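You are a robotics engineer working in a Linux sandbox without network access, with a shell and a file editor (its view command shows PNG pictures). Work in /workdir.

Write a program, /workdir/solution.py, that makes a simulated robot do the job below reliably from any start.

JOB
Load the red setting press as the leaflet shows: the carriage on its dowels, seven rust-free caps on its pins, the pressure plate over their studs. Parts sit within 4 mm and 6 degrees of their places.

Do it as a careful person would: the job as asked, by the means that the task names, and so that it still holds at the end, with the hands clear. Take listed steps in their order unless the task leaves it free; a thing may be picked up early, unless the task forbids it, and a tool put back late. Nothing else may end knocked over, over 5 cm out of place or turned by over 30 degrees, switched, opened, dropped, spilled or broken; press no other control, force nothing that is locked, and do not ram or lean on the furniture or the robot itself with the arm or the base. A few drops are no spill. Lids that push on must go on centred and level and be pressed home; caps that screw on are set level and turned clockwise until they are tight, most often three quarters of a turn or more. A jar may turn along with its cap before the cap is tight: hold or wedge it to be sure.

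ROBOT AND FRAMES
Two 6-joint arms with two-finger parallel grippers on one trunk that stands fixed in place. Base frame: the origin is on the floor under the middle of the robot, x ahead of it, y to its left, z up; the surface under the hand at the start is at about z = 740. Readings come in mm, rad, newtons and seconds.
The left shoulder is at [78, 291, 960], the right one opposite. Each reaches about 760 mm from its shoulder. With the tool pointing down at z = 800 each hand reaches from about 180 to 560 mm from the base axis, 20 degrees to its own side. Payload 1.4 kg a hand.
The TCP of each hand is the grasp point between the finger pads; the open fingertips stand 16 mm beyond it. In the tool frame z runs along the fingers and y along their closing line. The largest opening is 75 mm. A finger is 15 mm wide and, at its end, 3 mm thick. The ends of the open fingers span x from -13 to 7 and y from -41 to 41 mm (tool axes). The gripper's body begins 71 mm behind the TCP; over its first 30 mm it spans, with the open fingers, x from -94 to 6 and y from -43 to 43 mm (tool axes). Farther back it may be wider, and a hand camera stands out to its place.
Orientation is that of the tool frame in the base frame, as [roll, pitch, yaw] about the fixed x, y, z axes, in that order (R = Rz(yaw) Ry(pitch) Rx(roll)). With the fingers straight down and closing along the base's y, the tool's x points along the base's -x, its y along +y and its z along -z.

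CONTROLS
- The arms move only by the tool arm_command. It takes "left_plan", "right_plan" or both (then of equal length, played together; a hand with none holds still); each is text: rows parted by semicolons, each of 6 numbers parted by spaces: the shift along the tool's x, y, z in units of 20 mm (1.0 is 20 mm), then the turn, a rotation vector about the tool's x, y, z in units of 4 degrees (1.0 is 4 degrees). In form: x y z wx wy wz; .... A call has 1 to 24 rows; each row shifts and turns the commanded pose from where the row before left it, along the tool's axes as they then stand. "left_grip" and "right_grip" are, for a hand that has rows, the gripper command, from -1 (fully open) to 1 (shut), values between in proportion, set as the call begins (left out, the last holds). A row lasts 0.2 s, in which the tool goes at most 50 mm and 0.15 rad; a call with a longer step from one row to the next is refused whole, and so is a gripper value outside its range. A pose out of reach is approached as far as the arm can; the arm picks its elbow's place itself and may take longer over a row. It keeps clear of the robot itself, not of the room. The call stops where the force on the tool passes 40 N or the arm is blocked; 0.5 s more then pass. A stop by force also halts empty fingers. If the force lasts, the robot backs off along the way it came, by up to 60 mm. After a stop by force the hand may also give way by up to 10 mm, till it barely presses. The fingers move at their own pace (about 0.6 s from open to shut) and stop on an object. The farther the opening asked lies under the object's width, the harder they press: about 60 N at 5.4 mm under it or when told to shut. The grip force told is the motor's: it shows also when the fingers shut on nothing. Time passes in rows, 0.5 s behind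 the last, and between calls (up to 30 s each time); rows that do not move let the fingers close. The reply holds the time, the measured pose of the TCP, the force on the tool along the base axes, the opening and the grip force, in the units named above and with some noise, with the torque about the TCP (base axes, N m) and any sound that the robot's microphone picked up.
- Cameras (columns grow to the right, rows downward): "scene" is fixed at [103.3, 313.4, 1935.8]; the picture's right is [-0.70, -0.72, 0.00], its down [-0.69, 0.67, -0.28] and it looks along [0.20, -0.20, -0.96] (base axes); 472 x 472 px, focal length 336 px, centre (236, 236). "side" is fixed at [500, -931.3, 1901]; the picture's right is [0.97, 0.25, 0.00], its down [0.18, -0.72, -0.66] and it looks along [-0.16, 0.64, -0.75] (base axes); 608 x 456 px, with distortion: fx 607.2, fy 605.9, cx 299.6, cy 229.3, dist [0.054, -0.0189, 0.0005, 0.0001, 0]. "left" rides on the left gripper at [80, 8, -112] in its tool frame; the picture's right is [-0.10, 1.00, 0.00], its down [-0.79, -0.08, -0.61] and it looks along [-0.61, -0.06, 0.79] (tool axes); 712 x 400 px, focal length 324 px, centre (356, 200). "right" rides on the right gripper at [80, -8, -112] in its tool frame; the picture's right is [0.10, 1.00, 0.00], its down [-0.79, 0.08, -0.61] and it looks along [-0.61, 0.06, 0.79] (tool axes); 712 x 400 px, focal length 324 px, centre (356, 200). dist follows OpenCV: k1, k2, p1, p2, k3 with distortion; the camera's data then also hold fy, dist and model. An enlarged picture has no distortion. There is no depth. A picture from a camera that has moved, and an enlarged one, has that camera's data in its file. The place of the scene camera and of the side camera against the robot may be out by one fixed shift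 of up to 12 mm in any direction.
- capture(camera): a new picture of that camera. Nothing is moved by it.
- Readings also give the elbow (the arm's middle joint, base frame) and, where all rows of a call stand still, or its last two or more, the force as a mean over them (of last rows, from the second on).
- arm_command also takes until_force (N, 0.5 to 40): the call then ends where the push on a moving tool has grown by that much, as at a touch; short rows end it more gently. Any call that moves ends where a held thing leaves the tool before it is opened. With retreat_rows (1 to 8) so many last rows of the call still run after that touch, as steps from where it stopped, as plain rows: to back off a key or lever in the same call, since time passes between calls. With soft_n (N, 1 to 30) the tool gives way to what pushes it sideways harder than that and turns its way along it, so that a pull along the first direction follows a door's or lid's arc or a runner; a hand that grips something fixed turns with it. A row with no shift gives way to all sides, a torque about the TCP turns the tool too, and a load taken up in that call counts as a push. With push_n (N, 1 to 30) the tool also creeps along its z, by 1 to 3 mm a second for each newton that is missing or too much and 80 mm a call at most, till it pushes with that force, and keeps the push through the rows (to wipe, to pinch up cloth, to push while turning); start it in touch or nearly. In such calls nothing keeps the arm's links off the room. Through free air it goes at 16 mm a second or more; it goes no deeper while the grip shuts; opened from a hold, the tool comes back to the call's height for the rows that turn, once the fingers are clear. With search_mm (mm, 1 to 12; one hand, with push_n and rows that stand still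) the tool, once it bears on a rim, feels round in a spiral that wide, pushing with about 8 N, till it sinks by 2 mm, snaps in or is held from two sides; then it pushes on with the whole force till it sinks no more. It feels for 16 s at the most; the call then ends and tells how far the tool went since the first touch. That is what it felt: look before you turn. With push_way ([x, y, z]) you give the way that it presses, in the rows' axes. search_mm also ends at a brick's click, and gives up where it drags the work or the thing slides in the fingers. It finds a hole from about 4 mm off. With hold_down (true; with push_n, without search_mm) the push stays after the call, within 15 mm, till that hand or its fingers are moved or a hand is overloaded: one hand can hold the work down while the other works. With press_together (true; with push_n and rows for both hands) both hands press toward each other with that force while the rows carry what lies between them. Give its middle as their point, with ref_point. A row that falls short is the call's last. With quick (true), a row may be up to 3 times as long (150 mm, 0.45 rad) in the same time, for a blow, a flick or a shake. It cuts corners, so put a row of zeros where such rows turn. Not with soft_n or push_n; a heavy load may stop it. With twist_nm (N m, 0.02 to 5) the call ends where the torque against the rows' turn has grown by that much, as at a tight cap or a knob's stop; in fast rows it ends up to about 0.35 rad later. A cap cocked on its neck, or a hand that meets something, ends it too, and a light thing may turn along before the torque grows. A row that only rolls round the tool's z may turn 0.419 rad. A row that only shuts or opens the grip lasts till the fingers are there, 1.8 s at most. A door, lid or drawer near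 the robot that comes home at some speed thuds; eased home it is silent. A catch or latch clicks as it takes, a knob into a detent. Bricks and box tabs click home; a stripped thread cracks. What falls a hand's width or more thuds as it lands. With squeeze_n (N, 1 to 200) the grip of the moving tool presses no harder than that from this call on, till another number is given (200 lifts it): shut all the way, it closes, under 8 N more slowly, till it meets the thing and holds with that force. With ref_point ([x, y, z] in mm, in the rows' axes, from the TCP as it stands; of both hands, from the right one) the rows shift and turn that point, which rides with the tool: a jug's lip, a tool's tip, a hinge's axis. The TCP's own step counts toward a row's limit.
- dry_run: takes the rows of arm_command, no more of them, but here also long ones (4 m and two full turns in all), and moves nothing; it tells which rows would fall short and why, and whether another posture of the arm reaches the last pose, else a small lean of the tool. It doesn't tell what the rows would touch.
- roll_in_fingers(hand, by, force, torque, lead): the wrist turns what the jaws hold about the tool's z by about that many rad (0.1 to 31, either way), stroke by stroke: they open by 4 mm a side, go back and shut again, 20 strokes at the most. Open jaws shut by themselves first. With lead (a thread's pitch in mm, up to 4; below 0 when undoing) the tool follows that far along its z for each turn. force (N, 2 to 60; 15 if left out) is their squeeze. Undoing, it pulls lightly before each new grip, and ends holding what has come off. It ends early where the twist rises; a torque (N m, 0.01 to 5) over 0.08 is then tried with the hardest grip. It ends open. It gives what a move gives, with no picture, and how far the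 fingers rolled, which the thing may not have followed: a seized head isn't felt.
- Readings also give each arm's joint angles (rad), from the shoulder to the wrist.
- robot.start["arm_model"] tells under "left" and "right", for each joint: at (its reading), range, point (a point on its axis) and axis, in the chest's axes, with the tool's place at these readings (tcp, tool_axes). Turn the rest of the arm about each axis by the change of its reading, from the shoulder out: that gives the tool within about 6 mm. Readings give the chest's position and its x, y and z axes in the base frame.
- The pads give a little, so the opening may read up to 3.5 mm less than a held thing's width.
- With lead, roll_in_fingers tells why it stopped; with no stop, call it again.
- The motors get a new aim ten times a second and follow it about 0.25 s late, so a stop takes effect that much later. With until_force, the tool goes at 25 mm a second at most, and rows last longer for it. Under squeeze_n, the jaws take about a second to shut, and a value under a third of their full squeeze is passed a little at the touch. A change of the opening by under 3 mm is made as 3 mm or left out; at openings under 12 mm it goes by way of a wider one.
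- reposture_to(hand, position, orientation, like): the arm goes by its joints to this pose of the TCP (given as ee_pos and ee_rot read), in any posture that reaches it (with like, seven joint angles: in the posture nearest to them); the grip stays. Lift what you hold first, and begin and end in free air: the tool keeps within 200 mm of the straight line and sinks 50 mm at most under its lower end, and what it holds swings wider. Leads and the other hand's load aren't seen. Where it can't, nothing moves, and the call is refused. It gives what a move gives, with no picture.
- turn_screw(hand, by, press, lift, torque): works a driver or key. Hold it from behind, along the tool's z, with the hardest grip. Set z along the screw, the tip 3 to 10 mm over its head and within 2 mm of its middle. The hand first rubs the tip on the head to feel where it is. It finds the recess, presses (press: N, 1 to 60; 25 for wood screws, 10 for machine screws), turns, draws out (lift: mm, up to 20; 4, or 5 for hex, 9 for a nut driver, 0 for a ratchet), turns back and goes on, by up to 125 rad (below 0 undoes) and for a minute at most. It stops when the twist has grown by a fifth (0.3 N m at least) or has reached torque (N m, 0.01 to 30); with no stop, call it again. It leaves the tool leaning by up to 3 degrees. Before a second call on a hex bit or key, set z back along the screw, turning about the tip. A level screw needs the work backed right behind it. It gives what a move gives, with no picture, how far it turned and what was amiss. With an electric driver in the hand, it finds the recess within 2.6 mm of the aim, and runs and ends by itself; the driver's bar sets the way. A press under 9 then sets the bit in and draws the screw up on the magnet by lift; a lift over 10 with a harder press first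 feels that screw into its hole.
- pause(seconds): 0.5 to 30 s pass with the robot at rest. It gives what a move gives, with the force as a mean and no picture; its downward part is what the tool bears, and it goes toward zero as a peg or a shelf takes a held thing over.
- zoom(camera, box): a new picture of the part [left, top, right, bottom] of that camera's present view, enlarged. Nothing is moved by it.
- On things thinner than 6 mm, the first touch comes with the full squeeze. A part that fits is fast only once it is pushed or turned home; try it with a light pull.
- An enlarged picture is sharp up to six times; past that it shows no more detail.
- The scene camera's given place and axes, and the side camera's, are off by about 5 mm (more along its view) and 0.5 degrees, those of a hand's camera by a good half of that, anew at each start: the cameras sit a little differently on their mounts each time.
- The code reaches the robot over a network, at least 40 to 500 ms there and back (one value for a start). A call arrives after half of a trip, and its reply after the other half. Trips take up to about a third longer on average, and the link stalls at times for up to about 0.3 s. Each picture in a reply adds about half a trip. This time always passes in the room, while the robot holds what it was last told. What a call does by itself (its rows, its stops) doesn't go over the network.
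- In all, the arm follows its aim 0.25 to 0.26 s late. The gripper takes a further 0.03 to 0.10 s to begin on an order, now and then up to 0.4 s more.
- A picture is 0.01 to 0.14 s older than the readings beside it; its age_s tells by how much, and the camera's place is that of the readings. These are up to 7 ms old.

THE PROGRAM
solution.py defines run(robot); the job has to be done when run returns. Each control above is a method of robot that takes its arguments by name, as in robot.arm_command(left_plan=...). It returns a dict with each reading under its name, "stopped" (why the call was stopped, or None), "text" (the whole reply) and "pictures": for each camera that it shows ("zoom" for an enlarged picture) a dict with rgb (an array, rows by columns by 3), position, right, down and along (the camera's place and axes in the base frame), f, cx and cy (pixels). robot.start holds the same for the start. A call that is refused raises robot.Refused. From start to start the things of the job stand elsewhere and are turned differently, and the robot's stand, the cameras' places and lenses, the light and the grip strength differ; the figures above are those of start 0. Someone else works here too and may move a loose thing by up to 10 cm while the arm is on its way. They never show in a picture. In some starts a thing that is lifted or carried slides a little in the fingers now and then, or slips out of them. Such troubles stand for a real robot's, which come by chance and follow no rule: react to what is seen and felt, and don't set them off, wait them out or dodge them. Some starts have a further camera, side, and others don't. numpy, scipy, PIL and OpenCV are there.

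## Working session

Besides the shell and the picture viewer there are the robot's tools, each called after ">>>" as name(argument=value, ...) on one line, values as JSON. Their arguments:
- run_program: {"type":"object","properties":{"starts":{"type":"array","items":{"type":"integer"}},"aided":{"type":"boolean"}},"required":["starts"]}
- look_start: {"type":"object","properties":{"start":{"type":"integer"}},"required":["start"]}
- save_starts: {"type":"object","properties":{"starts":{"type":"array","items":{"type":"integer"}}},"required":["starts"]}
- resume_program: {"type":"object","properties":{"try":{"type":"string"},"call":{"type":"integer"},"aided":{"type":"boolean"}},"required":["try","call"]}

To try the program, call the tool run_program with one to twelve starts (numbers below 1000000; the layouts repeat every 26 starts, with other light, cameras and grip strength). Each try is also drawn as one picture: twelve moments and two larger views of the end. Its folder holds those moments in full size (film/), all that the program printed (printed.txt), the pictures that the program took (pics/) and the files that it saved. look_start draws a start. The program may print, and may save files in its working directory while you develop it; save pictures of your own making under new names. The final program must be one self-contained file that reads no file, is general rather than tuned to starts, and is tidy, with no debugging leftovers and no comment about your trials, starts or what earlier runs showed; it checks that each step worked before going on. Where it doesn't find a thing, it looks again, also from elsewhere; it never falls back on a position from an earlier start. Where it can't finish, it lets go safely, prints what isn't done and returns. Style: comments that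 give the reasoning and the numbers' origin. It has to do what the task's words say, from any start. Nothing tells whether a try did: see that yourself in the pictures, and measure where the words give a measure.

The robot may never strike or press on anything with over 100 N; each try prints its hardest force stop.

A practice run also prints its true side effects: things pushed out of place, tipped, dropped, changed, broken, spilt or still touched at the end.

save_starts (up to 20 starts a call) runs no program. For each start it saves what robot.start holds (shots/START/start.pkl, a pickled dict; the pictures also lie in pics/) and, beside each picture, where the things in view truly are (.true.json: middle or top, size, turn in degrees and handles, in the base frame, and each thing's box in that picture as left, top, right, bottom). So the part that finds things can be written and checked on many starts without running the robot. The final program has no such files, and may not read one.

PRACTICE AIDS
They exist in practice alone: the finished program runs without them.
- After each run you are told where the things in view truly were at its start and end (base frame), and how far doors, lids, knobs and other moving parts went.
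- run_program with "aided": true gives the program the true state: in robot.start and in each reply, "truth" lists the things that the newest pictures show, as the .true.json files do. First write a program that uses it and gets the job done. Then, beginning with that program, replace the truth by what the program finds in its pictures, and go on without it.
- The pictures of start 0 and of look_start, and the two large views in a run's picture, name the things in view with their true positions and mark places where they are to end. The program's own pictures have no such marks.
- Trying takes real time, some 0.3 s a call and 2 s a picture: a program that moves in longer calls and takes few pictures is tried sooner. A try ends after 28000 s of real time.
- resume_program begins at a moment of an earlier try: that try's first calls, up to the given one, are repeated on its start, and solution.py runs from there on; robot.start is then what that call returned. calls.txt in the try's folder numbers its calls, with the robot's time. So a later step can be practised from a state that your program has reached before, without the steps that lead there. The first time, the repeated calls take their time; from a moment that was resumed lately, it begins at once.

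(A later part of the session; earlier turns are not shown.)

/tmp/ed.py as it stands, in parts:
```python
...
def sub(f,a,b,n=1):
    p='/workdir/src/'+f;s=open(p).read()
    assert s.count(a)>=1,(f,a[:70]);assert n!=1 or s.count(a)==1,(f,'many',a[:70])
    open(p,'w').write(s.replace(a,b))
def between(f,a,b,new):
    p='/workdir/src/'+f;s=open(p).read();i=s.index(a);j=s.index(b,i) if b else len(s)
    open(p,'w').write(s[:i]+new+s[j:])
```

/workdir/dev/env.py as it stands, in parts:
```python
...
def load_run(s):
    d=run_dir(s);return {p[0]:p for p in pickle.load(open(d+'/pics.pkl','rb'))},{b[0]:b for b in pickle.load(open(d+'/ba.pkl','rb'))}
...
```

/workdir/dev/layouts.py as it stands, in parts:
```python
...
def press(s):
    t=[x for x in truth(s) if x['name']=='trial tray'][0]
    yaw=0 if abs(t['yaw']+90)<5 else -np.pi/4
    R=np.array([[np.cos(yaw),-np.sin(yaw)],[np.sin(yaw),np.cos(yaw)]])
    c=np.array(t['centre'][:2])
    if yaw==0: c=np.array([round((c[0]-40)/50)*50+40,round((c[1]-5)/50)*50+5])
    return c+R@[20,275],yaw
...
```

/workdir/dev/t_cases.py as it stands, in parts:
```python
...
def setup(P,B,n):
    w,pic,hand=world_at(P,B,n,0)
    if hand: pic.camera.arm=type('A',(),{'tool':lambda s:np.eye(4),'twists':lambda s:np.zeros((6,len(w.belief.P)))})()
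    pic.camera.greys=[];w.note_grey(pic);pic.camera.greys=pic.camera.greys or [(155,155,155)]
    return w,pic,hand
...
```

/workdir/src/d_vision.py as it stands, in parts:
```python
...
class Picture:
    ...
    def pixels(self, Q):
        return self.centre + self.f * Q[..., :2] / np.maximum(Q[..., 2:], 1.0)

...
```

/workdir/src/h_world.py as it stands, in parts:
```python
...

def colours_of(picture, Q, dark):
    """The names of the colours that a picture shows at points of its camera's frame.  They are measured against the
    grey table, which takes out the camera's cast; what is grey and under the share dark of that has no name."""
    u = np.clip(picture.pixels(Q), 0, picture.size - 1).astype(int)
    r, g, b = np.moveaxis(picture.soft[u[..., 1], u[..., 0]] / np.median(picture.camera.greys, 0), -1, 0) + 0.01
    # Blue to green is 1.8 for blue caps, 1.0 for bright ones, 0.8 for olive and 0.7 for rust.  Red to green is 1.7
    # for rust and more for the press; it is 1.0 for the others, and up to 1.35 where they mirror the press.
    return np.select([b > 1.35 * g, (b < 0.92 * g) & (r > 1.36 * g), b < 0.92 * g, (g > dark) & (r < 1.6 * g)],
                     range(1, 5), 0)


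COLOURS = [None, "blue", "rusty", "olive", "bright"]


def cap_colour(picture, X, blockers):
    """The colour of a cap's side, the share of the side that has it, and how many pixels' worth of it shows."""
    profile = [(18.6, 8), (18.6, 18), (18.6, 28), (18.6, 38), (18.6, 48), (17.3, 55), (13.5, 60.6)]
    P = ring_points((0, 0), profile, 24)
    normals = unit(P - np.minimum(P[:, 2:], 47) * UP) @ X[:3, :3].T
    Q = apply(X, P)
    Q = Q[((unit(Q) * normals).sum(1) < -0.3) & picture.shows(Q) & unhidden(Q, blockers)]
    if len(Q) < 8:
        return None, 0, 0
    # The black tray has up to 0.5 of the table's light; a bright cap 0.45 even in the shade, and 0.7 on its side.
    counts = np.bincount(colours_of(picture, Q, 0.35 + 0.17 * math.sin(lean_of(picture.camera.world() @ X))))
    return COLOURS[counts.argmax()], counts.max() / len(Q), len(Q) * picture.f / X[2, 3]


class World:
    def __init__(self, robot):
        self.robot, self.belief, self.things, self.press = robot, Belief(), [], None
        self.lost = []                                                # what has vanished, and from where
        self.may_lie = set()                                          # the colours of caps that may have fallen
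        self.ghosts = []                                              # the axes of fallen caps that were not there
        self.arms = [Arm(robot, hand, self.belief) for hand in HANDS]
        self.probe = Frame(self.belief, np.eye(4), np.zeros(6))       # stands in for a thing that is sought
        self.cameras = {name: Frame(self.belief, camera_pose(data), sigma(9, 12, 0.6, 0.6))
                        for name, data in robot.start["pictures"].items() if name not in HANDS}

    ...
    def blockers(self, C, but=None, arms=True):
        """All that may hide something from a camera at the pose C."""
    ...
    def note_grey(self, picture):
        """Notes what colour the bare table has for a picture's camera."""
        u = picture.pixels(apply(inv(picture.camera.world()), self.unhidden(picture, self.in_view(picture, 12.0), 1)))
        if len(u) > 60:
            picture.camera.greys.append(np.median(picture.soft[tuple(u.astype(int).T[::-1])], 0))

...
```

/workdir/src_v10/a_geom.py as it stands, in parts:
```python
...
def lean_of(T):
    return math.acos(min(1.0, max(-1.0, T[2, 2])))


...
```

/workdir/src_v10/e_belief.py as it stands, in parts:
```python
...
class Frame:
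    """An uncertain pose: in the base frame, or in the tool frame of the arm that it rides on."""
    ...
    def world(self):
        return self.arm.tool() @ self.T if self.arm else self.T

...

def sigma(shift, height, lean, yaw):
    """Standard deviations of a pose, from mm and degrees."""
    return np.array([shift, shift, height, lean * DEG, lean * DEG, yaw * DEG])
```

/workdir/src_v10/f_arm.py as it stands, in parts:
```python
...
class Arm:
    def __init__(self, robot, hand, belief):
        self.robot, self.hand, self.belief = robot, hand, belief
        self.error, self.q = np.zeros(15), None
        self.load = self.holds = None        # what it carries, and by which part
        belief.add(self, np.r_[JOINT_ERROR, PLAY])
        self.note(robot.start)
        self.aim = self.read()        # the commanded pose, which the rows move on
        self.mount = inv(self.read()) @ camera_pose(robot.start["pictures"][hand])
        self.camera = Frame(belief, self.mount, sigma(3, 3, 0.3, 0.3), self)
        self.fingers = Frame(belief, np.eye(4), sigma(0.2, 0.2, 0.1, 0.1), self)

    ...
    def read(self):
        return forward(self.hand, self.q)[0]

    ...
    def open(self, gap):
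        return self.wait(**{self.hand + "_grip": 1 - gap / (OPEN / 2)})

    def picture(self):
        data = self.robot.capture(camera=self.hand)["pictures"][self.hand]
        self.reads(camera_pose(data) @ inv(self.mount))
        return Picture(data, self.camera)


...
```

```bash
cd /workdir; cat dev/build.sh dev/ed.py; for f in t_find t_false t_cases t_tint2 t_disc x_data x_debug x_resume x_stop x_survey x_drop; do echo "=== $f"; cat dev/$f.py; done; nproc
```

```text
#!/bin/bash
# usage: build.sh [extra dev files]
cd /workdir; cat src/[a-z]_*.py "$@" > solution.py; python3 -c "import ast;ast.parse(open('solution.py').read())" && wc -l solution.py
import re
def sub(f,a,b,n=1):
    p='/workdir/src/'+f;s=open(p).read()
    assert s.count(a)>=1,(f,a[:70]);assert n!=1 or s.count(a)==1,(f,'many',a[:70])
    open(p,'w').write(s.replace(a,b))
def between(f,a,b,new):
    p='/workdir/src/'+f;s=open(p).read();i=s.index(a);j=s.index(b,i) if b else len(s)
    open(p,'w').write(s[:i]+new+s[j:])
=== t_find
import os
os.environ['OMP_NUM_THREADS']=os.environ['OPENBLAS_NUM_THREADS']='1'
exec(open('/workdir/dev/t_cases.py').read().split("if __name__=='__main__':\n    ims")[0])
cv2.setNumThreads(1)
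import multiprocessing as mp
MID=(CAP_TOP/2)*UP
def one(case):
    run,col,ns,c,tilt=case;P,B=load_run(run);out=[];hit=[]
    for n in ns:
        if 'fixed' in sys.argv and P[n][1]!='fixed' or 'hand' in sys.argv and P[n][1]=='fixed': continue
        w,pic,hand=setup(P,B,n);t0=time.process_time()
        if not pic.shows(apply(inv(pic.camera.world()),c[None]),25)[0]: continue
        ms=sorted(w.fallen_caps(pic,col),key=lambda m:-m[0]);s=f'{P[n][1][0]}{n}:'
        for k,(m,(T,sp,_,o,bl)) in enumerate(ms[:2]):
            X=pic.camera.T@o.X;d=apply(X,MID)-c;ok=np.linalg.norm(d[:2])<16 and abs(lean_of(X)/DEG-tilt)<15
            s+=f" {'OK' if ok else 'xx'} {m:.2f}/{o.score:.2f}"+('' if ok else f" d{d.round().astype(int).tolist()} l{lean_of(X)/DEG:.0f}")
            if k==0: hit.append((P[n][1][0],ok))
        if not ms: hit.append((P[n][1][0],None))
        out.append(s+f' {time.process_time()-t0:.0f}s')
    print(run[-4:],col,f't{tilt} z{c[2]-740:.0f}',' | '.join(out),flush=True);return hit
if __name__=='__main__':
    sel=[a for a in sys.argv[1:] if a[0].isdigit()]
    cs=[c for c in cases() if not sel or any(c[0].endswith(s.split(':')[0]) and (':' not in s or s.split(':')[1]==c[1]) for s in sel)]
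    with mp.Pool(2) as p: H=p.map(one,cs,1)
    for cam in 'fr': print(cam,collections.Counter(ok for h in H for k,ok in h if k==cam))
    print('cases with a right top match',sum(any(ok for _,ok in h) for h in H),'of',len(H))
=== t_false
import os
os.environ['OMP_NUM_THREADS']=os.environ['OPENBLAS_NUM_THREADS']='1'
exec(open('/workdir/dev/t_cases.py').read().split("if __name__=='__main__':\n    ims")[0])
cv2.setNumThreads(1)
import multiprocessing as mp
def one(d):
    P,B=load_run(os.path.basename(d));out=[];rng=np.random.default_rng(1)
    good=[n for n in B if n in P and sum(k=='cap' for k,_ in B[n][6])==8 and all(lean_of(T)<.2 for _,T in B[n][6]) and len(B[n][6])==12]
    fixed=[n for n in B if n in P and P[n][1]=='fixed' and n<good[0]] if good else []
    picks=[(n,good[0]) for n in rng.permutation(fixed)[:2]]+[(n,n) for n in rng.permutation([n for n in good if P[n][1]!='fixed' and not any(s[2] for s in B[n][4])])[:3]]
    for n,m in picks:
        B[n]=B[n][:6]+(B[m][6],)
        if n!=m:
            # the same camera pose as believed after the survey
            w,pic,hand=setup(P,B,n);pic.camera.put(pic.camera.T,sigma(6,6,.4,.4));pic.camera.greys=[];w.observe(pic);pic.camera.greys=pic.camera.greys or [(155,155,155)]
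            if len(w.things)<12: continue
        else: w,pic,hand=setup(P,B,n)
        for col in ('bright','olive','blue'):
            ms=sorted(w.fallen_caps(pic,col),key=lambda m:-m[0])
            out.append((col,None,None,0))
            for mm,(T,sp,_,o,bl) in ms[:1]:
                X=inv(w.press.world())@pic.camera.T@o.X
                s=f"{d[-4:]} {P[n][1][0]}{n} {col} {mm:.2f}/{o.score:.2f}/{cap_colour(pic,o.X,bl)[1]:.2f}"
                print(s,apply(X,38*UP).round().astype(int).tolist(),f'l{lean_of(X)/DEG:.0f} sh{o.share:.2f}',flush=True);out[-1]=(col,crop(pic,o.u,240),s,mm)
    return out
if __name__=='__main__':
    ds=[d for d in sorted(glob.glob('/workdir/runs/037_*')+glob.glob('/workdir/runs/035_*'))[:int(sys.argv[1])] if os.path.exists(d+'/ba.pkl')]
    with mp.Pool(2) as p: R=sum(p.map(one,ds,1),[])
    print(collections.Counter((c,i is not None) for c,i,_,_ in R));R=sorted([r for r in R if r[1] is not None],key=lambda r:-r[3])[:30]
    mont([r[1] for r in R],6,'/tmp/a.png',1,[r[2] for r in R])
=== t_cases
exec(open('/workdir/dev/t_fallen.py').read().split("if __name__")[0])
import os
def cases():
    out=[]
    for d in sorted(glob.glob('/workdir/runs/042_*')):
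        if not os.path.exists(d+'/cases.pkl'): continue
        for col,ns,tr,truth,calls in pickle.load(open(d+'/cases.pkl','rb')):
            tr=[x for x in tr if not(x['tilt']<2 and x['centre'][2]<786 and len(tr)>1)]
            if tr: out.append((os.path.basename(d),col,ns,np.array(tr[0]['centre']),tr[0]['tilt']))
    out.append(('041_start1115','olive',[22,31,69,71],np.array([329.,-190,782]),90))
    return out
def setup(P,B,n):
    w,pic,hand=world_at(P,B,n,0)
    if hand: pic.camera.arm=type('A',(),{'tool':lambda s:np.eye(4),'twists':lambda s:np.zeros((6,len(w.belief.P)))})()
    pic.camera.greys=[];w.note_grey(pic);pic.camera.greys=pic.camera.greys or [(155,155,155)]
    return w,pic,hand
if __name__=='__main__':
    ims=[];lab=[]
    for run,col,ns,c,tilt in cases():
        P,B=load_run(run)
        for n in [n for n in ns if P[n][1]=='fixed'][:1]+ns[:1]:
            pic=get_pic(P,B,n);u=pic.pixels(apply(inv(pic.camera.world()),c+np.array(box_points((-35,35),(-35,35),(-35,35)))))
            ims.append(crop(pic,u,170,100));lab.append(f'{run[-4:]} {col} t{tilt} z{c[2]-740:.0f}')
    mont(ims,10,'/tmp/a.png',1,lab)
=== t_tint2
import os
os.environ['OMP_NUM_THREADS']=os.environ['OPENBLAS_NUM_THREADS']='1'
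exec(open('/workdir/dev/t_cases.py').read().split("if __name__=='__main__':\n    ims")[0])
cv2.setNumThreads(1)
import multiprocessing as mp
def one(d):
    P,B=load_run(os.path.basename(d));rows=[];w0=None
    last={}
    for n in sorted(B):
        if n not in P: continue
        w,pic,hand=setup(P,B,n);view=inv(pic.camera.world())
        def px(W):
            Q=apply(view,W);u=pic.pixels(Q[pic.shows(Q)]).astype(int);return pic.image[u[:,1],u[:,0]]+1
        pl=w.in_view(pic,12.);tab=px(w.unhidden(pic,pl,1)) if len(pl) else []
        cam=P[n][1] if hand else int(B[n][3][1,3]//400)
        if len(tab)>60: last[cam]=np.median(tab,0);rows.append(('T',d[-8:],cam,n,len(tab),*last[cam]))
        if cam not in last: continue
        for k,col,held,seated,X,sc in B[n][4]:
            if k!='cap' or held or seated: continue
            me=min(w.things,key=lambda t:np.linalg.norm((t.world()-pic.camera.world()@X)[:3,3]))
            bl=w.blockers(pic.camera.world(),me if me.kind=='cap' and lean_of(pic.camera.world()@X)<.3 else None)
            profile = [(18.6, 18), (18.6, 28), (18.6, 38), (18.6, 48), (17.3, 55), (13.5, 60.6)]
            Pp = ring_points((0, 0), profile, 24);normals = unit(Pp - np.minimum(Pp[:, 2:], 47) * UP) @ X[:3, :3].T
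            Q = apply(X, Pp);Q = Q[((unit(Q) * normals).sum(1) < -0.3) & pic.shows(Q) & unhidden(Q, bl)]
            if len(Q)<8: continue
            u=pic.pixels(Q).astype(int);v=np.median(pic.image[u[:,1],u[:,0]],0)+1
            rows.append((col,d[-8:],cam,n,len(Q),*v,*last[cam],lean_of(pic.camera.world()@X)/DEG))
    return rows
if __name__=='__main__':
    ds=[d for d in sorted(glob.glob('/workdir/runs/03[3457]_*')+glob.glob('/workdir/runs/042_*')) if os.path.exists(d+'/ba.pkl')]
    with mp.Pool(2) as p: R=sum(p.map(one,ds,1),[])
    pickle.dump(R,open('/tmp/tint.pkl','wb'));print(len(R))
=== t_disc
exec(open('/workdir/dev/t_fallen.py').read().split("if __name__")[0])
src=open('/workdir/dev/t_thin.py').read();exec(src[src.index('old=Pic'):src.index("if __name__=='__main__':\n  res")])
res={}
for s in sys.argv[1:]:
  P,B=load_run(s);last=None
  first=min(n for n in B if P[n][1]!='fixed');ref=B[first+4][6]
  for n in list(range(2,first,2))+list(range(first,first+5)):
    for k in ('old','thin3'):
        Picture.edge_strength=V[k]
        w,pic,hand=world_at(P,B,n,0)
        if hand: pic.camera.arm=type('A',(),{'tool':lambda s:np.eye(4),'twists':lambda s:np.zeros((6,len(w.belief.P)))})()
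        else: pic.camera.put(pic.camera.T,sigma(2,3,.1,.1))
        w.things=[w.press];w.seek([pic]);now=[T for kk,T in B[n][6] if kk=='press'][0];fix=inv([T for kk,T in ref if kk=='press'][0])
        for t in w.things[1:]:
            X=inv(now)@t.world();ok=any(kk==t.kind and np.linalg.norm((fix@T-X)[:2,3])<10 for kk,T in ref)
            key=('hand' if hand else 'fixed',t.colour() or t.kind,ok);res.setdefault(key,{'old':0,'thin3':0})[k]+=1
            if not ok: print(s,n,k,t.kind,t.colour(),round(t.score,2),X[:2,3])
for k,v in sorted(res.items()): print(k,v)
=== x_data

# ---- data set: caps are let go over the tray, and photographed where they come to rest
def load_press(s,todo):
    s.begin();w=s.world;arm=w.arms[1];cases=[]
    rng=np.random.default_rng(int(abs(arm.read()[0,3])*1000+w.press.T[0,3]*100))
    tray=[t for t in w.things if t.kind=='tray'][0];H=HOLDS['cap']
    for colour in ('bright','olive','blue'):
        try:
            opts=[]
            for t in w.loose('cap',colour):
                c=(H.at(arm,w.room(arm,t),t.world())+H.cost);opts.append((c.min(),t,H.poses[c.argmin()]))
            c,t,hold=min(opts,key=lambda o:o[0])
            if not np.isfinite(c): continue
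            s.use(arm);s.take(arm,t,H,hold);s.rise(arm,LIFT)
            for _ in range(30):
                spot=Seat(tray,pose((*rng.uniform((-115,-55),(115,55)),100)),0,10.)
                cost,Z=s.best_turn(arm,spot,36)
                if cost<8: break
            G=spot.world()@Z@inv(t.T);s.travel(arm,G)
            for _ in range(30):
                a=rng.uniform(0,6.3);b=rng.uniform(0,6.3);k=rng.uniform(0,.25)
                T=nudge(G,np.r_[25*np.cos(a),25*np.sin(a),3,k*np.cos(b),k*np.sin(b),0])
                if slack(arm,T)>.05 and clearance(arm,w.room(arm),[T],s.balls(arm))[0]>8: break
            arm.follow([T],pace=25.,right_grip=-0.2);arm.wait();at=t.middle()*(1,1,0)+TABLE*UP
            arm.load=None;w.things.remove(t);arm.open(0);n0=DBG['n']+1
            views=s.viewpoints(arm,at+ring_points((0,0),[(110,30)]))
            s.travel(arm,views[0]);w.observe(arm.picture())
            for V in [V for V in views if np.linalg.norm(((V-views[0])@arm.camera.T)[:3,3])>120][:1]:
                s.travel(arm,V);w.observe(arm.picture())
            s.use(None)
            for name in w.cameras: w.observe(w.zoom(name,at+25*UP,430.))
            tr=[x for x in DBG['truth'] if x['name'].startswith(colour) and (x['tilt']>5 or np.abs(apply(inv(tray.world()),np.array(x['centre']))[:2]/TRAY_HALF).max()<1.1)]
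            log('CASE',colour,at,[(x['centre'],x['tilt']) for x in tr])
            cases.append((colour,list(range(n0,DBG['n']+1)),tr,DBG['truth'],DBG['calls']));pickle.dump(cases,open('cases.pkl','wb'))
        except Trouble as e:
            log('skip',e)
            if arm.load: w.things.remove(arm.load);arm.load=None;arm.open(40)
    todo.clear()
Job.load_press=load_press
=== x_debug

# ---- debug layer
import pickle,time,traceback,sys
np.set_printoptions(precision=1,suppress=True,linewidth=200)
LOG=open('log.txt','w');DBG=dict(ba=[],n=0,calls=0,truth=None,clock=0,pics=[])
def log(*a): print(f"[{DBG['calls']}]",*a,file=LOG,flush=True)
def nm(t): return (t.colour() or t.kind)[:5]+str(int(t.index[0])//6)
def _wrap(cls,name,before=None,after=None):
    f=getattr(cls,name)
    def g(self,*a,**k):
        if before: before(self,*a,**k)
        r=f(self,*a,**k)
        if after: after(self,r,*a,**k)
        return r
    setattr(cls,name,g)
_fit=fit;FITS=[]
def fit(picture,shape,X,spread,blockers,hints=()):
    o=_fit(picture,shape,X,spread,blockers,hints);FITS.append((shape,o,X));return o
def _obs(self,r,picture):
    seen=r;missed=[t for t in DBG["before"] if t not in self.things];DBG['n']+=1
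    cam=picture.camera.arm.hand if picture.camera.arm else 'fixed'
    bad=[(o,sh) for sh,o,X in FITS if o and not any(t.shape is sh and np.linalg.norm((k.X-X)[:3,3])<25 for t,k in seen.items())]
    if cam!='fixed' or missed:
        log(f"  pic{DBG['n']} {cam}",' '.join(f"{nm(t)}:{o.score:.2f}/{o.share:.1f}/{o.surprise:.0f}" for t,o in seen.items()),'| no:',' '.join(f"{[k for k,v in SHAPES.items() if v is sh][0][:3]}:{o.score:.2f}/{o.share:.1f}/{o.surprise:.0f}" for o,sh in bad),'MISSED' if missed else '',*map(nm,missed))
    DBG['pics'].append((DBG['n'],cam,cv2.imencode('.jpg',picture.rgb[...,::-1],[1,93])[1],[o.u.astype(np.float32) for o in seen.values()],[o.u.astype(np.float32) for o,_ in bad]))
    DBG.setdefault('ba',[]).append((DBG['n'],picture.f,picture.centre,picture.camera.world(),[(t.kind,t.colour(),bool(t.arm),t.seated,o.X,o.score) for t,o in seen.items()],[(a.hand,a.tool(),a.gap) for a in self.arms],[(t.kind,t.world()) for t in self.things]))
_wrap(World,'observe',lambda s,*a:(FITS.clear(),DBG.update(before=list(s.things))),_obs)
def rel(w,t): X=inv(w.press.world())@t.world(); return f"{X[:3,3]} yaw {yaw_of(X)/DEG:.1f} lean {lean_of(X)/DEG:.1f}"
_wrap(World,'add',None,lambda s,t,*a,**k:s.press and log('  found',nm(t),f'{t.score:.2f}',rel(s,t)))
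def _cmd(self,r,rows,**o):
    ld=offset(self.read(),self.aim);n=np.linalg.norm(ld*(1,1,1,250,250,250));DBG.setdefault('lead',[]).append(n)
    if n>16: log('    LEAD',ld[:3],ld[3:]/DEG,self.q/DEG)
    if r or any('grip' in k for k in o) or np.abs(self.force).max()>9: log(f"    {self.hand} rows {len(rows)} {o} F {self.force} gap {self.gap}",r or '')
_wrap(Arm,'command',None,_cmd)
def _go(self,r,T,*a,**k):
    d=offset(self.tool(),T)
    if r or np.linalg.norm(d[:2])>1.2*k.get('within',1): log('    go left',d[:3],d[3:]/DEG,'F',self.force)
_wrap(Arm,'go',None,_go)
def tru(t):
    if not DBG['truth']: return ''
    x=min(DBG['truth'],key=lambda x:np.linalg.norm(t.middle()-x['centre']));return f"TRUE {x['name'][:6]} {x['centre']} y{x['yaw']} t{x['tilt']}"
def hd(T): return f"tilt {math.degrees(math.atan2(-T[2,0],-T[2,2])):.0f} head {math.degrees(math.atan2(-T[0,1],T[1,1])):.0f}"
def _plan(s,r,t,seat,*a): log('plan',nm(t),rel(s.world,t),f'cost {r[0]:.1f}',*([r.arm.hand,(f'SIDE{SIDE_HOLDS.index(r.holds)}' if r.holds in SIDE_HOLDS else ''),hd(t.world()@r.hold),'direct' if r.goal is seat else f'relay {r.goal.T[:2,3]} lean {lean_of(r.goal.T)/DEG:.0f}'] if r.arm else []))
_wrap(Job,'plan',None,_plan)
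def _cl(s,r,a):
    d=offset(DBG['held'],a.load.T)
    if np.linalg.norm(d[:3]+np.cross(d[3:],PINCH-a.load.T[:3,3]))>1.5 or np.linalg.norm(d[3:])>2*DEG: log('  SLID',nm(a.load),d[:3]+np.cross(d[3:],PINCH-a.load.T[:3,3]),d[3:]/DEG,'gap',a.gap)
_wrap(Job,'check_load',lambda s,a:DBG.update(held=a.load.T),_cl)
_wrap(Job,'take',lambda s,a,t,*x:log('take',nm(t)))
_wrap(Job,'draw_near',lambda s,t:log('DRAW',nm(t)))
_wrap(Job,'lower',None,lambda s,r,*a:r or log('CAUGHT'))
def _sd(s,a,seat,*x): DBG['t']=a.load;log('set_down',nm(a.load))
def _sd2(s,r,a,seat,*x):
    X=inv(seat.world())@DBG['t'].world();log('  set',X[:3,3],f"yaw {yaw_of(X)/DEG:.1f} lean {lean_of(X)/DEG:.1f}",hd(a.tool()))
_wrap(Job,'set_down',_sd,_sd2)
_wrap(Scout,'inspect',None,lambda s,r,a,t,*x:log('inspected',nm(t),r,rel(s.world,t),tru(t)))
_ti=Trouble.__init__
def state(w): return dict(things=[(t.kind,t.T,t.arm and t.arm.hand,t.seated,t.votes,t.score) for t in w.things],arms=[(a.q,a.error,a.gap,a.camera.T) for a in w.arms],cams={k:c.T for k,c in w.cameras.items()},way=DBG.get('way'))
_fw=find_way
def find_way(arm,room,balls,A,B,*a,**k): DBG['way']=(arm.hand,balls,A,B);return _fw(arm,room,balls,A,B,*a,**k)
_wrap(World,'__init__',lambda s,*a:DBG.update(w=s))
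def _t(self,*a): log('TROUBLE',*a);pickle.dump(state(DBG['w']),open(f"state{DBG['calls']}.pkl",'wb'));_ti(self,*a)
Trouble.__init__=_t
_run=run
class Spy:
    def __init__(s,r): s.r=r;s.start=r.start;s.Refused=r.Refused
    def __getattr__(s,n):
        f=getattr(s.r,n)
        def g(**k):
            DBG['calls']+=1;r=f(**k)
            if n=='arm_command' and 'sound' in r['text'].lower(): log('    SOUND',[l for l in r['text'].split('\n') if 'sound' in l.lower()])
            if 'truth' in r and r['truth']: DBG['truth']=r['truth']
            return r
        return g
def run(robot):
    t=time.time()
    try: _run(Spy(robot))
    except Exception: tb=traceback.format_exc();log(tb);print(tb[-400:])
    pickle.dump(DBG['pics'],open('pics.pkl','wb'));pickle.dump(DBG['ba'],open('ba.pkl','wb'));log('lead pct',np.percentile(DBG.get('lead',[0]),[50,90,99,100]));import resource;print('MB',resource.getrusage(0).ru_maxrss//1024,'real',round(time.time()-t),'cpu',round(time.process_time()))
_wrap(World,'sight_press',lambda s,p:FITS.clear(),lambda s,r,p:log('sight',r,[round(o.score,2) for _,o,_ in FITS if o],FITS[-1][1] and round(FITS[-1][1].share,2)))
_wrap(Arm,'doubt',lambda s:log('DOUBT ARM'))
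=== x_resume

# ---- test: resume in mid-job; the parts that are already seated are told to the program
DONE=3
class Res:
    def __init__(s,r):
        s.r=r;s.Refused=r.Refused;st=dict(r.pause(seconds=0.5));st['pictures']={}
        for cam in ('scene','left','right','side'):
            try: st['pictures'].update(r.capture(camera=cam)['pictures'])
            except r.Refused: pass
        s.start=st
    def __getattr__(s,n): return getattr(s.r,n)
def _fp(w,r,*a):
    if not r: return
    for kind,T,col in [('carriage',pose((0,0,BED)),None)]+[('cap',pose((*PINS[p],BED+COLLAR)),c) for p,c in CAPS[:DONE]]:
        t=Thing(w.belief,kind,w.press.world()@T);t.doubt(t.spread(2,1));t.seated=True;t.score=.85
        if col: t.votes={col:1}
        w.things.append(t)
    w.may_lie.add('olive')
_wrap(World,'find_press',None,_fp)
_fill=Job.fill
def _f(s,seat,kind,colour=None):
    for t in s.world.things:
        if t.seated and t.kind==kind and np.linalg.norm((t.world()-seat.world())[:3,3])<8 and not seat.thing:
            seat.thing=t;return
    return _fill(s,seat,kind,colour)
Job.fill=_f
_run2=run
def run(robot): _run2(Res(robot))
=== x_stop

# ---- test: stop after the first search
_find=Scout.find
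def _fd(s,kind,colour):
    DBG['finds']=DBG.get('finds',0)+1
    if DBG['finds']>3: raise RuntimeError('enough')
    return _find(s,kind,colour)
Scout.find=_fd
_vp=Scout.viewpoints
def _v(s,*a,**k):
    if DBG['calls']>130: raise RuntimeError('enough')
    return _vp(s,*a,**k)
Scout.viewpoints=_v
=== x_survey

import pickle,time
def park(arm):
    c,R=polar(arm,arm.tool()); k=1 if arm.hand=='left' else -1
    A=from_polar(arm,(c[0],240,1000),tool_axes(0,10*DEG)); B=from_polar(arm,(k*110*DEG,240,1000),tool_axes(0,10*DEG))
    print(arm.follow(sweep(arm,arm.tool(),A)+sweep(arm,A,B),pace=40),end=' ')
def run(robot):
    log=[]; z=robot.zoom; cp=robot.capture
    class R:
        start=robot.start; Refused=robot.Refused
        arm_command=staticmethod(robot.arm_command)
        def zoom(s,**k): r=z(**k); log.append((k['camera'],r['pictures']['zoom'])); return r
        def capture(s,**k): r=cp(**k); log.append((k['camera'],r['pictures'][k['camera']])); return r
    w=World(R()); t=time.time()
    for a in w.arms: park(a)
    ok=w.find_press(); print(ok,ok and (w.press.T[:2,3].round(),round(yaw_of(w.press.T)/DEG,1)),round(time.time()-t),list(w.cameras))
    if ok:
        for n in w.cameras:
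            if n!='scene': w.zoom(n,w.press.point(),600)
            for p in w.tiles(n,w.free_places('cap',10)): pass
    pickle.dump(dict(log=log,start=robot.start),open('survey.pkl','wb'))
=== x_drop

# ---- forced test: the first two caps are dropped askew
DROPS=[2];_chk=Job.check_load
def _drop(s,a):
    t=a.load
    if t.kind=='cap' and DROPS[0] and not t.fallen() and not getattr(t,'dropped',0) and not DBG.get('cool'):
        DROPS[0]-=1;t.dropped=1;DBG['cool']=1;rng=np.random.default_rng(int(abs(a.read()[0,3])*10))
        for _ in range(30):
            ang=rng.uniform(0,6.3);T=nudge(a.tool(),np.r_[0,0,-rng.uniform(20,50),.45*np.cos(ang),.45*np.sin(ang),0])
            if slack(a,T)>.05 and clearance(a,s.world.room(a),[T],s.balls(a))[0]>8: break
        else: return _chk(s,a)
        log('FORCED DROP');a.go(T,3);a.open(40);a.open(0);s.rise(a,40)
    return _chk(s,a)
Job.check_load=_drop
_wrap(Job,'release',None,lambda s,r,a,seat: seat.depth and DBG.update(cool=0))
2
```

```bash
cd /workdir; ls runs | sed 's/_.*//' | sort | uniq -c | tail -20; ls runs | tail -30; ls shots | wc -l
```

```text
      6 023
      8 024
      2 025
      8 026
      4 027
      8 028
      8 029
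      1 030
      8 031
      8 032
      8 033
     12 034
      8 035
     12 036
     12 037
      1 038
     12 039
     12 040
      1 041
     12 042
039_start1107
039_start1108
039_start1109
039_start1110
039_start1111
040_start1112
040_start1113
040_start1114
040_start1115
040_start1116
040_start1117
040_start1118
040_start1119
040_start1120
040_start1121
040_start1122
040_start1123
041_start1115
042_start601
042_start603
042_start605
042_start608
042_start610
042_start612
042_start614
042_start616
042_start618
042_start620
042_start622
042_start624
26
```

```bash
cd /workdir; cat > /tmp/e.py <<'EOF'
exec(open('dev/ed.py').read())
sub('e_belief.py','''def sigma(shift, height, lean, yaw):''','''class Camera(Frame):
    """A camera's pose, and the colours that the bare table has had in its pictures."""

    def __init__(self, *frame):
        super().__init__(*frame)
        self.greys = []

    def grey(self):
        """Until the table has been seen, the mean of what cameras make of it has to do."""
        return np.median(self.greys or [(155.0, 155.0, 155.0)], 0)


def sigma(shift, height, lean, yaw):''')
sub('f_arm.py','self.camera = Frame(belief, self.mount','self.camera = Camera(belief, self.mount')
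sub('h_world.py','self.cameras = {name: Frame(self.belief','self.cameras = {name: Camera(self.belief')
between('h_world.py','def colours_of(picture','def cap_colour','''COLOURS = [None, "blue", "rusty", "olive", "bright"]


def colours_of(picture, Q, dark):
    """The colours (by their place in COLOURS) that a picture shows at points of its camera's frame.  They are measured
    against the grey table, which takes out the camera's cast; a grey under the share dark of the table's has none."""
    u = np.clip(picture.pixels(Q), 0, picture.size - 1).astype(int)
    r, g, b = np.moveaxis(picture.soft[u[..., 1], u[..., 0]] / picture.camera.grey(), -1, 0) + 0.01
    # Blue to green is 1.8 for blue caps, 1.0 for bright ones, 0.8 for olive and 0.7 for rust.  Red to green is 1.7
    # for rust and more for the press; it is 1.0 for the others, and up to 1.35 where they mirror the press.
    return np.select([b > 1.35 * g, (b < 0.92 * g) & (r > 1.36 * g), b < 0.92 * g, (g > dark) & (r < 1.6 * g)],
                     range(1, 5), 0)


''')
EOF
python3 /tmp/e.py; cat dev/t_fallen.py dev/env.py; awk 'length>120{print FILENAME": "FNR}' src/*.py
```

```text
exec(open('/workdir/dev/env.py').read())
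def world_at(P,B,n,drop):
    class R: start=pickle.load(open('/workdir/shots/0/start.pkl','rb'))
    w=World(R);b=B[n]
    for a,(h,T,g) in zip(w.arms,b[5]): a.q=inverse(h,T);a.gap=g
    for k,T in b[6]:
        if k=='cap' and lean_of(T)>.3: continue
        t=Thing(w.belief,k,T);t.score=.9;w.things.append(t)
        if k=='press': w.press=t
    hand=P[n][1]!='fixed'
    cam=Frame(w.belief,b[3],sigma(1,1,.1,.1))
    pic=Picture(dict(rgb=cv2.imdecode(P[n][2],1)[...,::-1],f=b[1],cx=b[2][0],cy=b[2][1]),cam)
    return w,pic,hand
if __name__=='__main__':
  for run,ns in ((194,range(37,71)),(184,list(range(67,85))),(186,range(30,70)),(202,range(30,45))):
    P,B=load_run(run)
    for n in ns:
        if n not in P: continue
        w,pic,hand=world_at(P,B,n,0);C=pic.camera.world();places=w.table(4.)
        Q=apply(inv(C),places);places=places[pic.shows(Q,0)&(Q[:,2]<(480 if hand else np.inf))]
        places=w.floors(places);bl=w.blockers(C);places=places[unhidden(apply(inv(C),places+25*UP),bl)]
        out=[];t0=time.time()
        for nme,pl in (('T',places[places[:,2]<TABLE+1]),('R',places[places[:,2]>TABLE+1])):
            for i,(m,T) in enumerate(scan(pic,SHAPES['cap'],pl,4.,FALLEN,10)):
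                o=w.try_at(pic,'cap',T,sigma(4,6,7,6),bl)
                if o and o.score>.7 and o.share>.55:
                    X=inv(w.press.world())@C@o.X;mid=apply(X,CAP_MIDDLE*UP)
                    if Room([(t.shape,t.world()) for t in w.things]).each(apply(C@o.X,[CAP_MIDDLE*UP]))[0]>5.5:
                        out.append(f"{nme}{i} {o.score:.2f}/{o.surprise:.0f} {mid.round().astype(int).tolist()} l{lean_of(X)/DEG:.0f} {cap_colour(pic,o.X,bl)[0]}")
        if out: print(run,n,P[n][1][0],f'{time.time()-t0:.0f}s',' | '.join(out),flush=True)
import sys,pickle,glob,time,json
for f in sorted(glob.glob('/workdir/src/[a-z]_*.py'))+['/workdir/dev/mont.py','/workdir/dev/layouts.py']:
    exec(compile(open(f).read().split("if __name__")[0],f,'exec'))
np.set_printoptions(precision=2,suppress=True,linewidth=170)
def draw(pic,outlines,scale=1):
    im=cv2.resize(pic.rgb,None,fx=scale,fy=scale,interpolation=cv2.INTER_CUBIC)
    for o in outlines:
        if o is None: continue
        for p in o.u: cv2.circle(im,(int((p[0]*scale-.5)*16),int((p[1]*scale-.5)*16)),11,(0,255,0),-1,cv2.LINE_AA,4)
    return im

def load_state(f):
    st=pickle.load(open(f,'rb'))
    class R: start=pickle.load(open('/workdir/shots/0/start.pkl','rb'))
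    j=Job(R);w=j.world;arms={a.hand:a for a in w.arms}
    for a,(q,e,g,c) in zip(w.arms,st['arms']): a.q,a.error,a.gap,a.camera.T=q,e,g,c
    for k,T,h,se,v,sc in st['things']:
        t=Thing(w.belief,k,T);t.seated,t.votes,t.score=se,v,sc;w.things.append(t)
        if h: t.arm=arms[h];arms[h].load=t
        if k=='press': w.press=t
    return j,st

class Cam:
    def __init__(s,C): s.C=C;s.arm=None
    def world(s): return s.C
def run_dir(s): return sorted(glob.glob(f'/workdir/runs/*_start{s}'))[-1] if '_' not in str(s) else '/workdir/runs/'+s
def load_run(s):
    d=run_dir(s);return {p[0]:p for p in pickle.load(open(d+'/pics.pkl','rb'))},{b[0]:b for b in pickle.load(open(d+'/ba.pkl','rb'))}
def get_pic(P,B,n):
    return Picture(dict(rgb=cv2.imdecode(P[n][2],1)[...,::-1],f=B[n][1],cx=B[n][2][0],cy=B[n][2][1]),Cam(B[n][3]))
def crop(pic,u,S=470,step=2):
    c=(u.min(0)+u.max(0))/2;h=np.ptp(u,axis=0).max()/2+8;s=S/(2*h)
    M=np.array([[s,0,S/2-s*(c[0]-.5)-.5],[0,s,S/2-s*(c[1]-.5)-.5]]);im=cv2.warpAffine(pic.rgb,M,(S,S),flags=cv2.INTER_CUBIC)
    im=(255*(im/255)**.7).astype(np.uint8)
    for p in ((u-c)*s+S/2-.5)[::step]: cv2.circle(im,(int(p[0]*16),int(p[1]*16)),16,(255,0,0),-1,cv2.LINE_AA,4)
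    return im
```

```bash
cd /workdir; sed -i 's/cam=Frame(w.belief,b\[3\]/cam=Camera(w.belief,b[3]/' dev/t_fallen.py; time python3 dev/t_find.py fixed 2>&1 | cut -c1-220
```

```text
t601 olive t0 z63 f45: OK 0.61/0.78 OK 0.60/0.77 3s | f46: OK 0.63/0.78 OK 0.59/0.76 4s
t601 blue t103 z38 f52: OK 0.70/0.83 OK 0.69/0.81 2s | f53: OK 0.71/0.81 OK 0.70/0.80 3s
t601 bright t62 z40 f39: OK 0.72/0.85 xx 0.71/0.90 d[-9, 22, 5] l80 7s | f40: OK 0.79/0.93 OK 0.75/0.92 11s
t603 olive t0 z63 f29: OK 0.70/0.81 OK 0.63/0.80 2s | f30: xx 0.56/0.78 d[-4, 5, -20] l118 xx 0.53/0.70 d[-4, 0, -9] l118 2s
t603 blue t90 z18 f35: OK 0.90/0.91 OK 0.90/0.91 1s | f36: OK 0.84/0.85 OK 0.83/0.85 1s
t603 bright t90 z42 f23: OK 0.82/0.93 OK 0.81/0.92 10s | f24: OK 0.75/0.86 13s
t608 olive t101 z38 f45: OK 0.52/0.62 4s | f46: OK 0.66/0.76 OK 0.65/0.77 4s
t608 blue t90 z18 f51: xx 0.60/0.73 d[-1, 5, 11] l116 xx 0.59/0.73 d[0, 5, 7] l73 2s | f52: OK 0.76/0.78 OK 0.76/0.77 3s
t608 bright t0 z63 f39: OK 0.70/0.84 12s | f40: OK 0.73/0.84 OK 0.72/0.87 15s
t610 olive t72 z41 f43: OK 0.66/0.78 OK 0.63/0.79 4s | f44: OK 0.64/0.74 OK 0.62/0.78 4s
t610 blue t90 z18 f49: OK 0.86/0.87 OK 0.85/0.86 2s | f50: OK 0.83/0.84 OK 0.83/0.84 3s
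t610 bright t0 z63 f37: 10s | f38: 11s
t612 olive t0 z63 f42: OK 0.65/0.81 OK 0.63/0.75 4s | f43: OK 0.65/0.82 OK 0.58/0.70 4s
t612 blue t132 z37 f49: OK 0.72/0.82 OK 0.67/0.78 2s | f50: OK 0.67/0.82 OK 0.64/0.76 3s
t612 bright t63 z40 f36: OK 0.71/0.86 10s | f37: OK 0.71/0.86 xx 0.71/0.82 d[7, -4, 6] l103 12s
t614 olive t100 z37 f28: OK 0.61/0.71 OK 0.61/0.71 3s | f29: OK 0.55/0.65 OK 0.55/0.65 3s
t614 blue t133 z37 f35: OK 0.66/0.79 OK 0.65/0.78 3s | f36: OK 0.62/0.76 OK 0.53/0.68 3s
t616 olive t124 z27 f29: OK 0.53/0.73 3s | f30: 3s
t616 blue t18 z62 f36: xx 0.69/0.85 d[15, 9, -28] l160 xx 0.68/0.84 d[12, 10, -23] l161 3s | f37: OK 0.64/0.82 xx 0.55/0.72 d[13, 11, -29] l159 3s
t618 olive t0 z63 f24: OK 0.63/0.76 OK 0.63/0.80 3s | f25: OK 0.71/0.84 OK 0.64/0.76 3s
t616 bright t71 z41 f23: OK 0.77/0.90 OK 0.77/0.91 10s | f24: OK 0.72/0.85 OK 0.69/0.85 12s
t618 blue t0 z63 f30: OK 0.74/0.84 OK 0.72/0.88 2s | f31: OK 0.76/0.91 OK 0.64/0.75 3s
t620 olive t180 z45 f31: OK 0.70/0.87 OK 0.70/0.82 4s | f32: OK 0.65/0.80 OK 0.62/0.78 4s
t620 bright t90 z42 f25: OK 0.80/0.93 xx 0.68/0.80 d[-6, 5, 16] l72 9s | f26: OK 0.69/0.89 7s
t620 blue t0 z63 f37: OK 0.70/0.87 OK 0.69/0.87 2s | f38: OK 0.76/0.95 xx 0.63/0.81 d[1, -3, 1] l27 3s
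t622 olive t99 z41 f29: OK 0.65/0.75 OK 0.63/0.74 4s | f30: 3s
t622 blue t0 z63 f35: OK 0.66/0.77 OK 0.63/0.79 2s | f36: 1s
t622 bright t51 z55 f23: 9s | f24: xx 0.71/0.81 d[3, 30, 15] l50 6s
t624 olive t85 z41 f48: OK 0.70/0.80 OK 0.68/0.78 3s | f49: OK 0.63/0.76 xx 0.60/0.71 d[1, -11, 17] l65 3s
t624 blue t90 z18 f54: 0s | f55: OK 0.87/0.88 OK 0.86/0.88 1s
1115 olive t90 z42 f22: OK 0.76/0.86 xx 0.63/0.80 d[5, -8, 2] l132 2s | f31: OK 0.74/0.84 xx 0.66/0.83 d[6, -8, 2] l131 3s
t624 bright t126 z34 f42: 7s | f43: OK 0.72/0.85 xx 0.70/0.84 d[-1, -8, 11] l152 11s
f Counter({True: 52, None: 8, False: 4})
r Counter()
cases with a right top match 30 of 32
real	2m44.929s
user	5m10.950s
sys	0m1.413s
```

```bash
cd /workdir; cat > dev/t_votes.py <<'EOF'
import os
os.environ['OMP_NUM_THREADS']=os.environ['OPENBLAS_NUM_THREADS']='1'
exec(open('/workdir/dev/t_cases.py').read().split("if __name__=='__main__':\n    ims")[0])
cv2.setNumThreads(1)
import multiprocessing as mp
def one(d):
    P,B=load_run(os.path.basename(d));rows=[];G={}
    for n in sorted(B)[:45]:
        if n not in P: continue
        w,pic,hand=setup(P,B,n)
        cam=P[n][1] if hand else int(B[n][3][1,3]//400)
        pic.camera.greys=G.setdefault(cam,[]);w.note_grey(pic)
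        for k,col,held,seated,X,sc in B[n][4]:
            if k!='cap' or held or seated or lean_of(pic.camera.world()@X)>.2: continue
            me=min(w.things,key=lambda t:np.linalg.norm((t.world()-pic.camera.world()@X)[:3,3]))
            name,pur,wt=cap_colour(pic,X,w.blockers(pic.camera.world(),me))
            rows.append((d[-8:],n,'hand' if hand else 'fixed',col,name,pur,wt))
    return rows
if __name__=='__main__':
    ds=[d for d in sorted(glob.glob('/workdir/runs/03[3457]_*')) if os.path.exists(d+'/ba.pkl')]
    with mp.Pool(2) as p: R=sum(p.map(one,ds,1),[])
    for k,v in sorted(collections.Counter((r[2],str(r[3]),str(r[4])) for r in R).items()): print(k,v)
    for r in R:
        if r[4] and r[3]!=r[4]: print(r)
EOF
time python3 dev/t_votes.py 2>&1 | cut -c1-200 | head -90
```

```text
('fixed', 'blue', 'None') 1
('fixed', 'blue', 'blue') 83
('fixed', 'bright', 'None') 7
('fixed', 'bright', 'bright') 300
('fixed', 'olive', 'None') 20
('fixed', 'olive', 'bright') 1
('fixed', 'olive', 'olive') 333
('fixed', 'rusty', 'None') 4
('fixed', 'rusty', 'rusty') 135
('hand', 'None', 'None') 8
('hand', 'blue', 'None') 3
('hand', 'blue', 'blue') 128
('hand', 'bright', 'None') 18
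('hand', 'bright', 'bright') 428
('hand', 'olive', 'None') 15
('hand', 'olive', 'olive') 435
('hand', 'olive', 'rusty') 2
('hand', 'rusty', 'None') 37
('hand', 'rusty', 'rusty') 104
('start450', 44, 'hand', 'olive', 'rusty', np.float64(0.65), np.float64(23.529879779075106))
('tart1014', 27, 'hand', 'olive', 'rusty', np.float64(0.5555555555555556), np.float64(51.21006128557559))
('tart1017', 17, 'fixed', 'olive', 'bright', np.float64(0.6666666666666666), np.float64(11.044962412082958))
real	0m52.117s
user	1m26.467s
sys	0m2.829s
```

```bash
cd /workdir; cat dev/t_press.py | head -30; time python3 dev/t_false.py 16 2>&1 | cut -c1-200 | tail -40
```

```text
exec(open('/workdir/dev/env.py').read())
# the press from whole start pictures (arms in the way), all cameras
for s in map(int,sys.argv[1:]):
    class R: start=pickle.load(open(f'/workdir/shots/{s}/start.pkl','rb'))
    out=[];b,yaw=press(s)
    for name,d in R.start['pictures'].items():
        w=World(R);cam=w.cameras.get(name) or w.arms[HANDS.index(name)].camera;t0=time.time()
        ok=w.find_press(Picture(d,cam))
        out.append(f"{name}:"+(f"{np.linalg.norm(w.press.T[:2,3]-b):.0f}mm/{(yaw_of(w.press.T)-yaw)/DEG:.0f}/{w.press.score:.2f}" if ok else '-')+f" {time.time()-t0:.0f}s")
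    print(s,*out,flush=True)
t487 f22 olive 0.68/0.83/0.91 [37, -355, 70] l11 sh0.85
t487 f17 bright 0.62/0.82/0.83 [-51, 378, 32] l64 sh0.58
t490 f13 blue 0.48/0.64/0.85 [11, -353, 74] l12 sh0.96
t513 l51 blue 0.55/0.75/0.88 [-105, -366, 47] l1 sh0.72
t513 l161 bright 0.60/0.63/0.95 [194, 254, 20] l90 sh0.79
1016 f4 bright 0.73/0.74/1.00 [-39, 271, 19] l90 sh0.59
1016 f2 bright 0.75/0.76/1.00 [-38, 269, 19] l90 sh0.58
Counter({('olive', False): 76, ('blue', False): 75, ('bright', False): 73, ('bright', True): 4, ('blue', True): 2, ('olive', True): 1})
real	5m23.022s
user	9m21.540s
sys	0m2.130s
```

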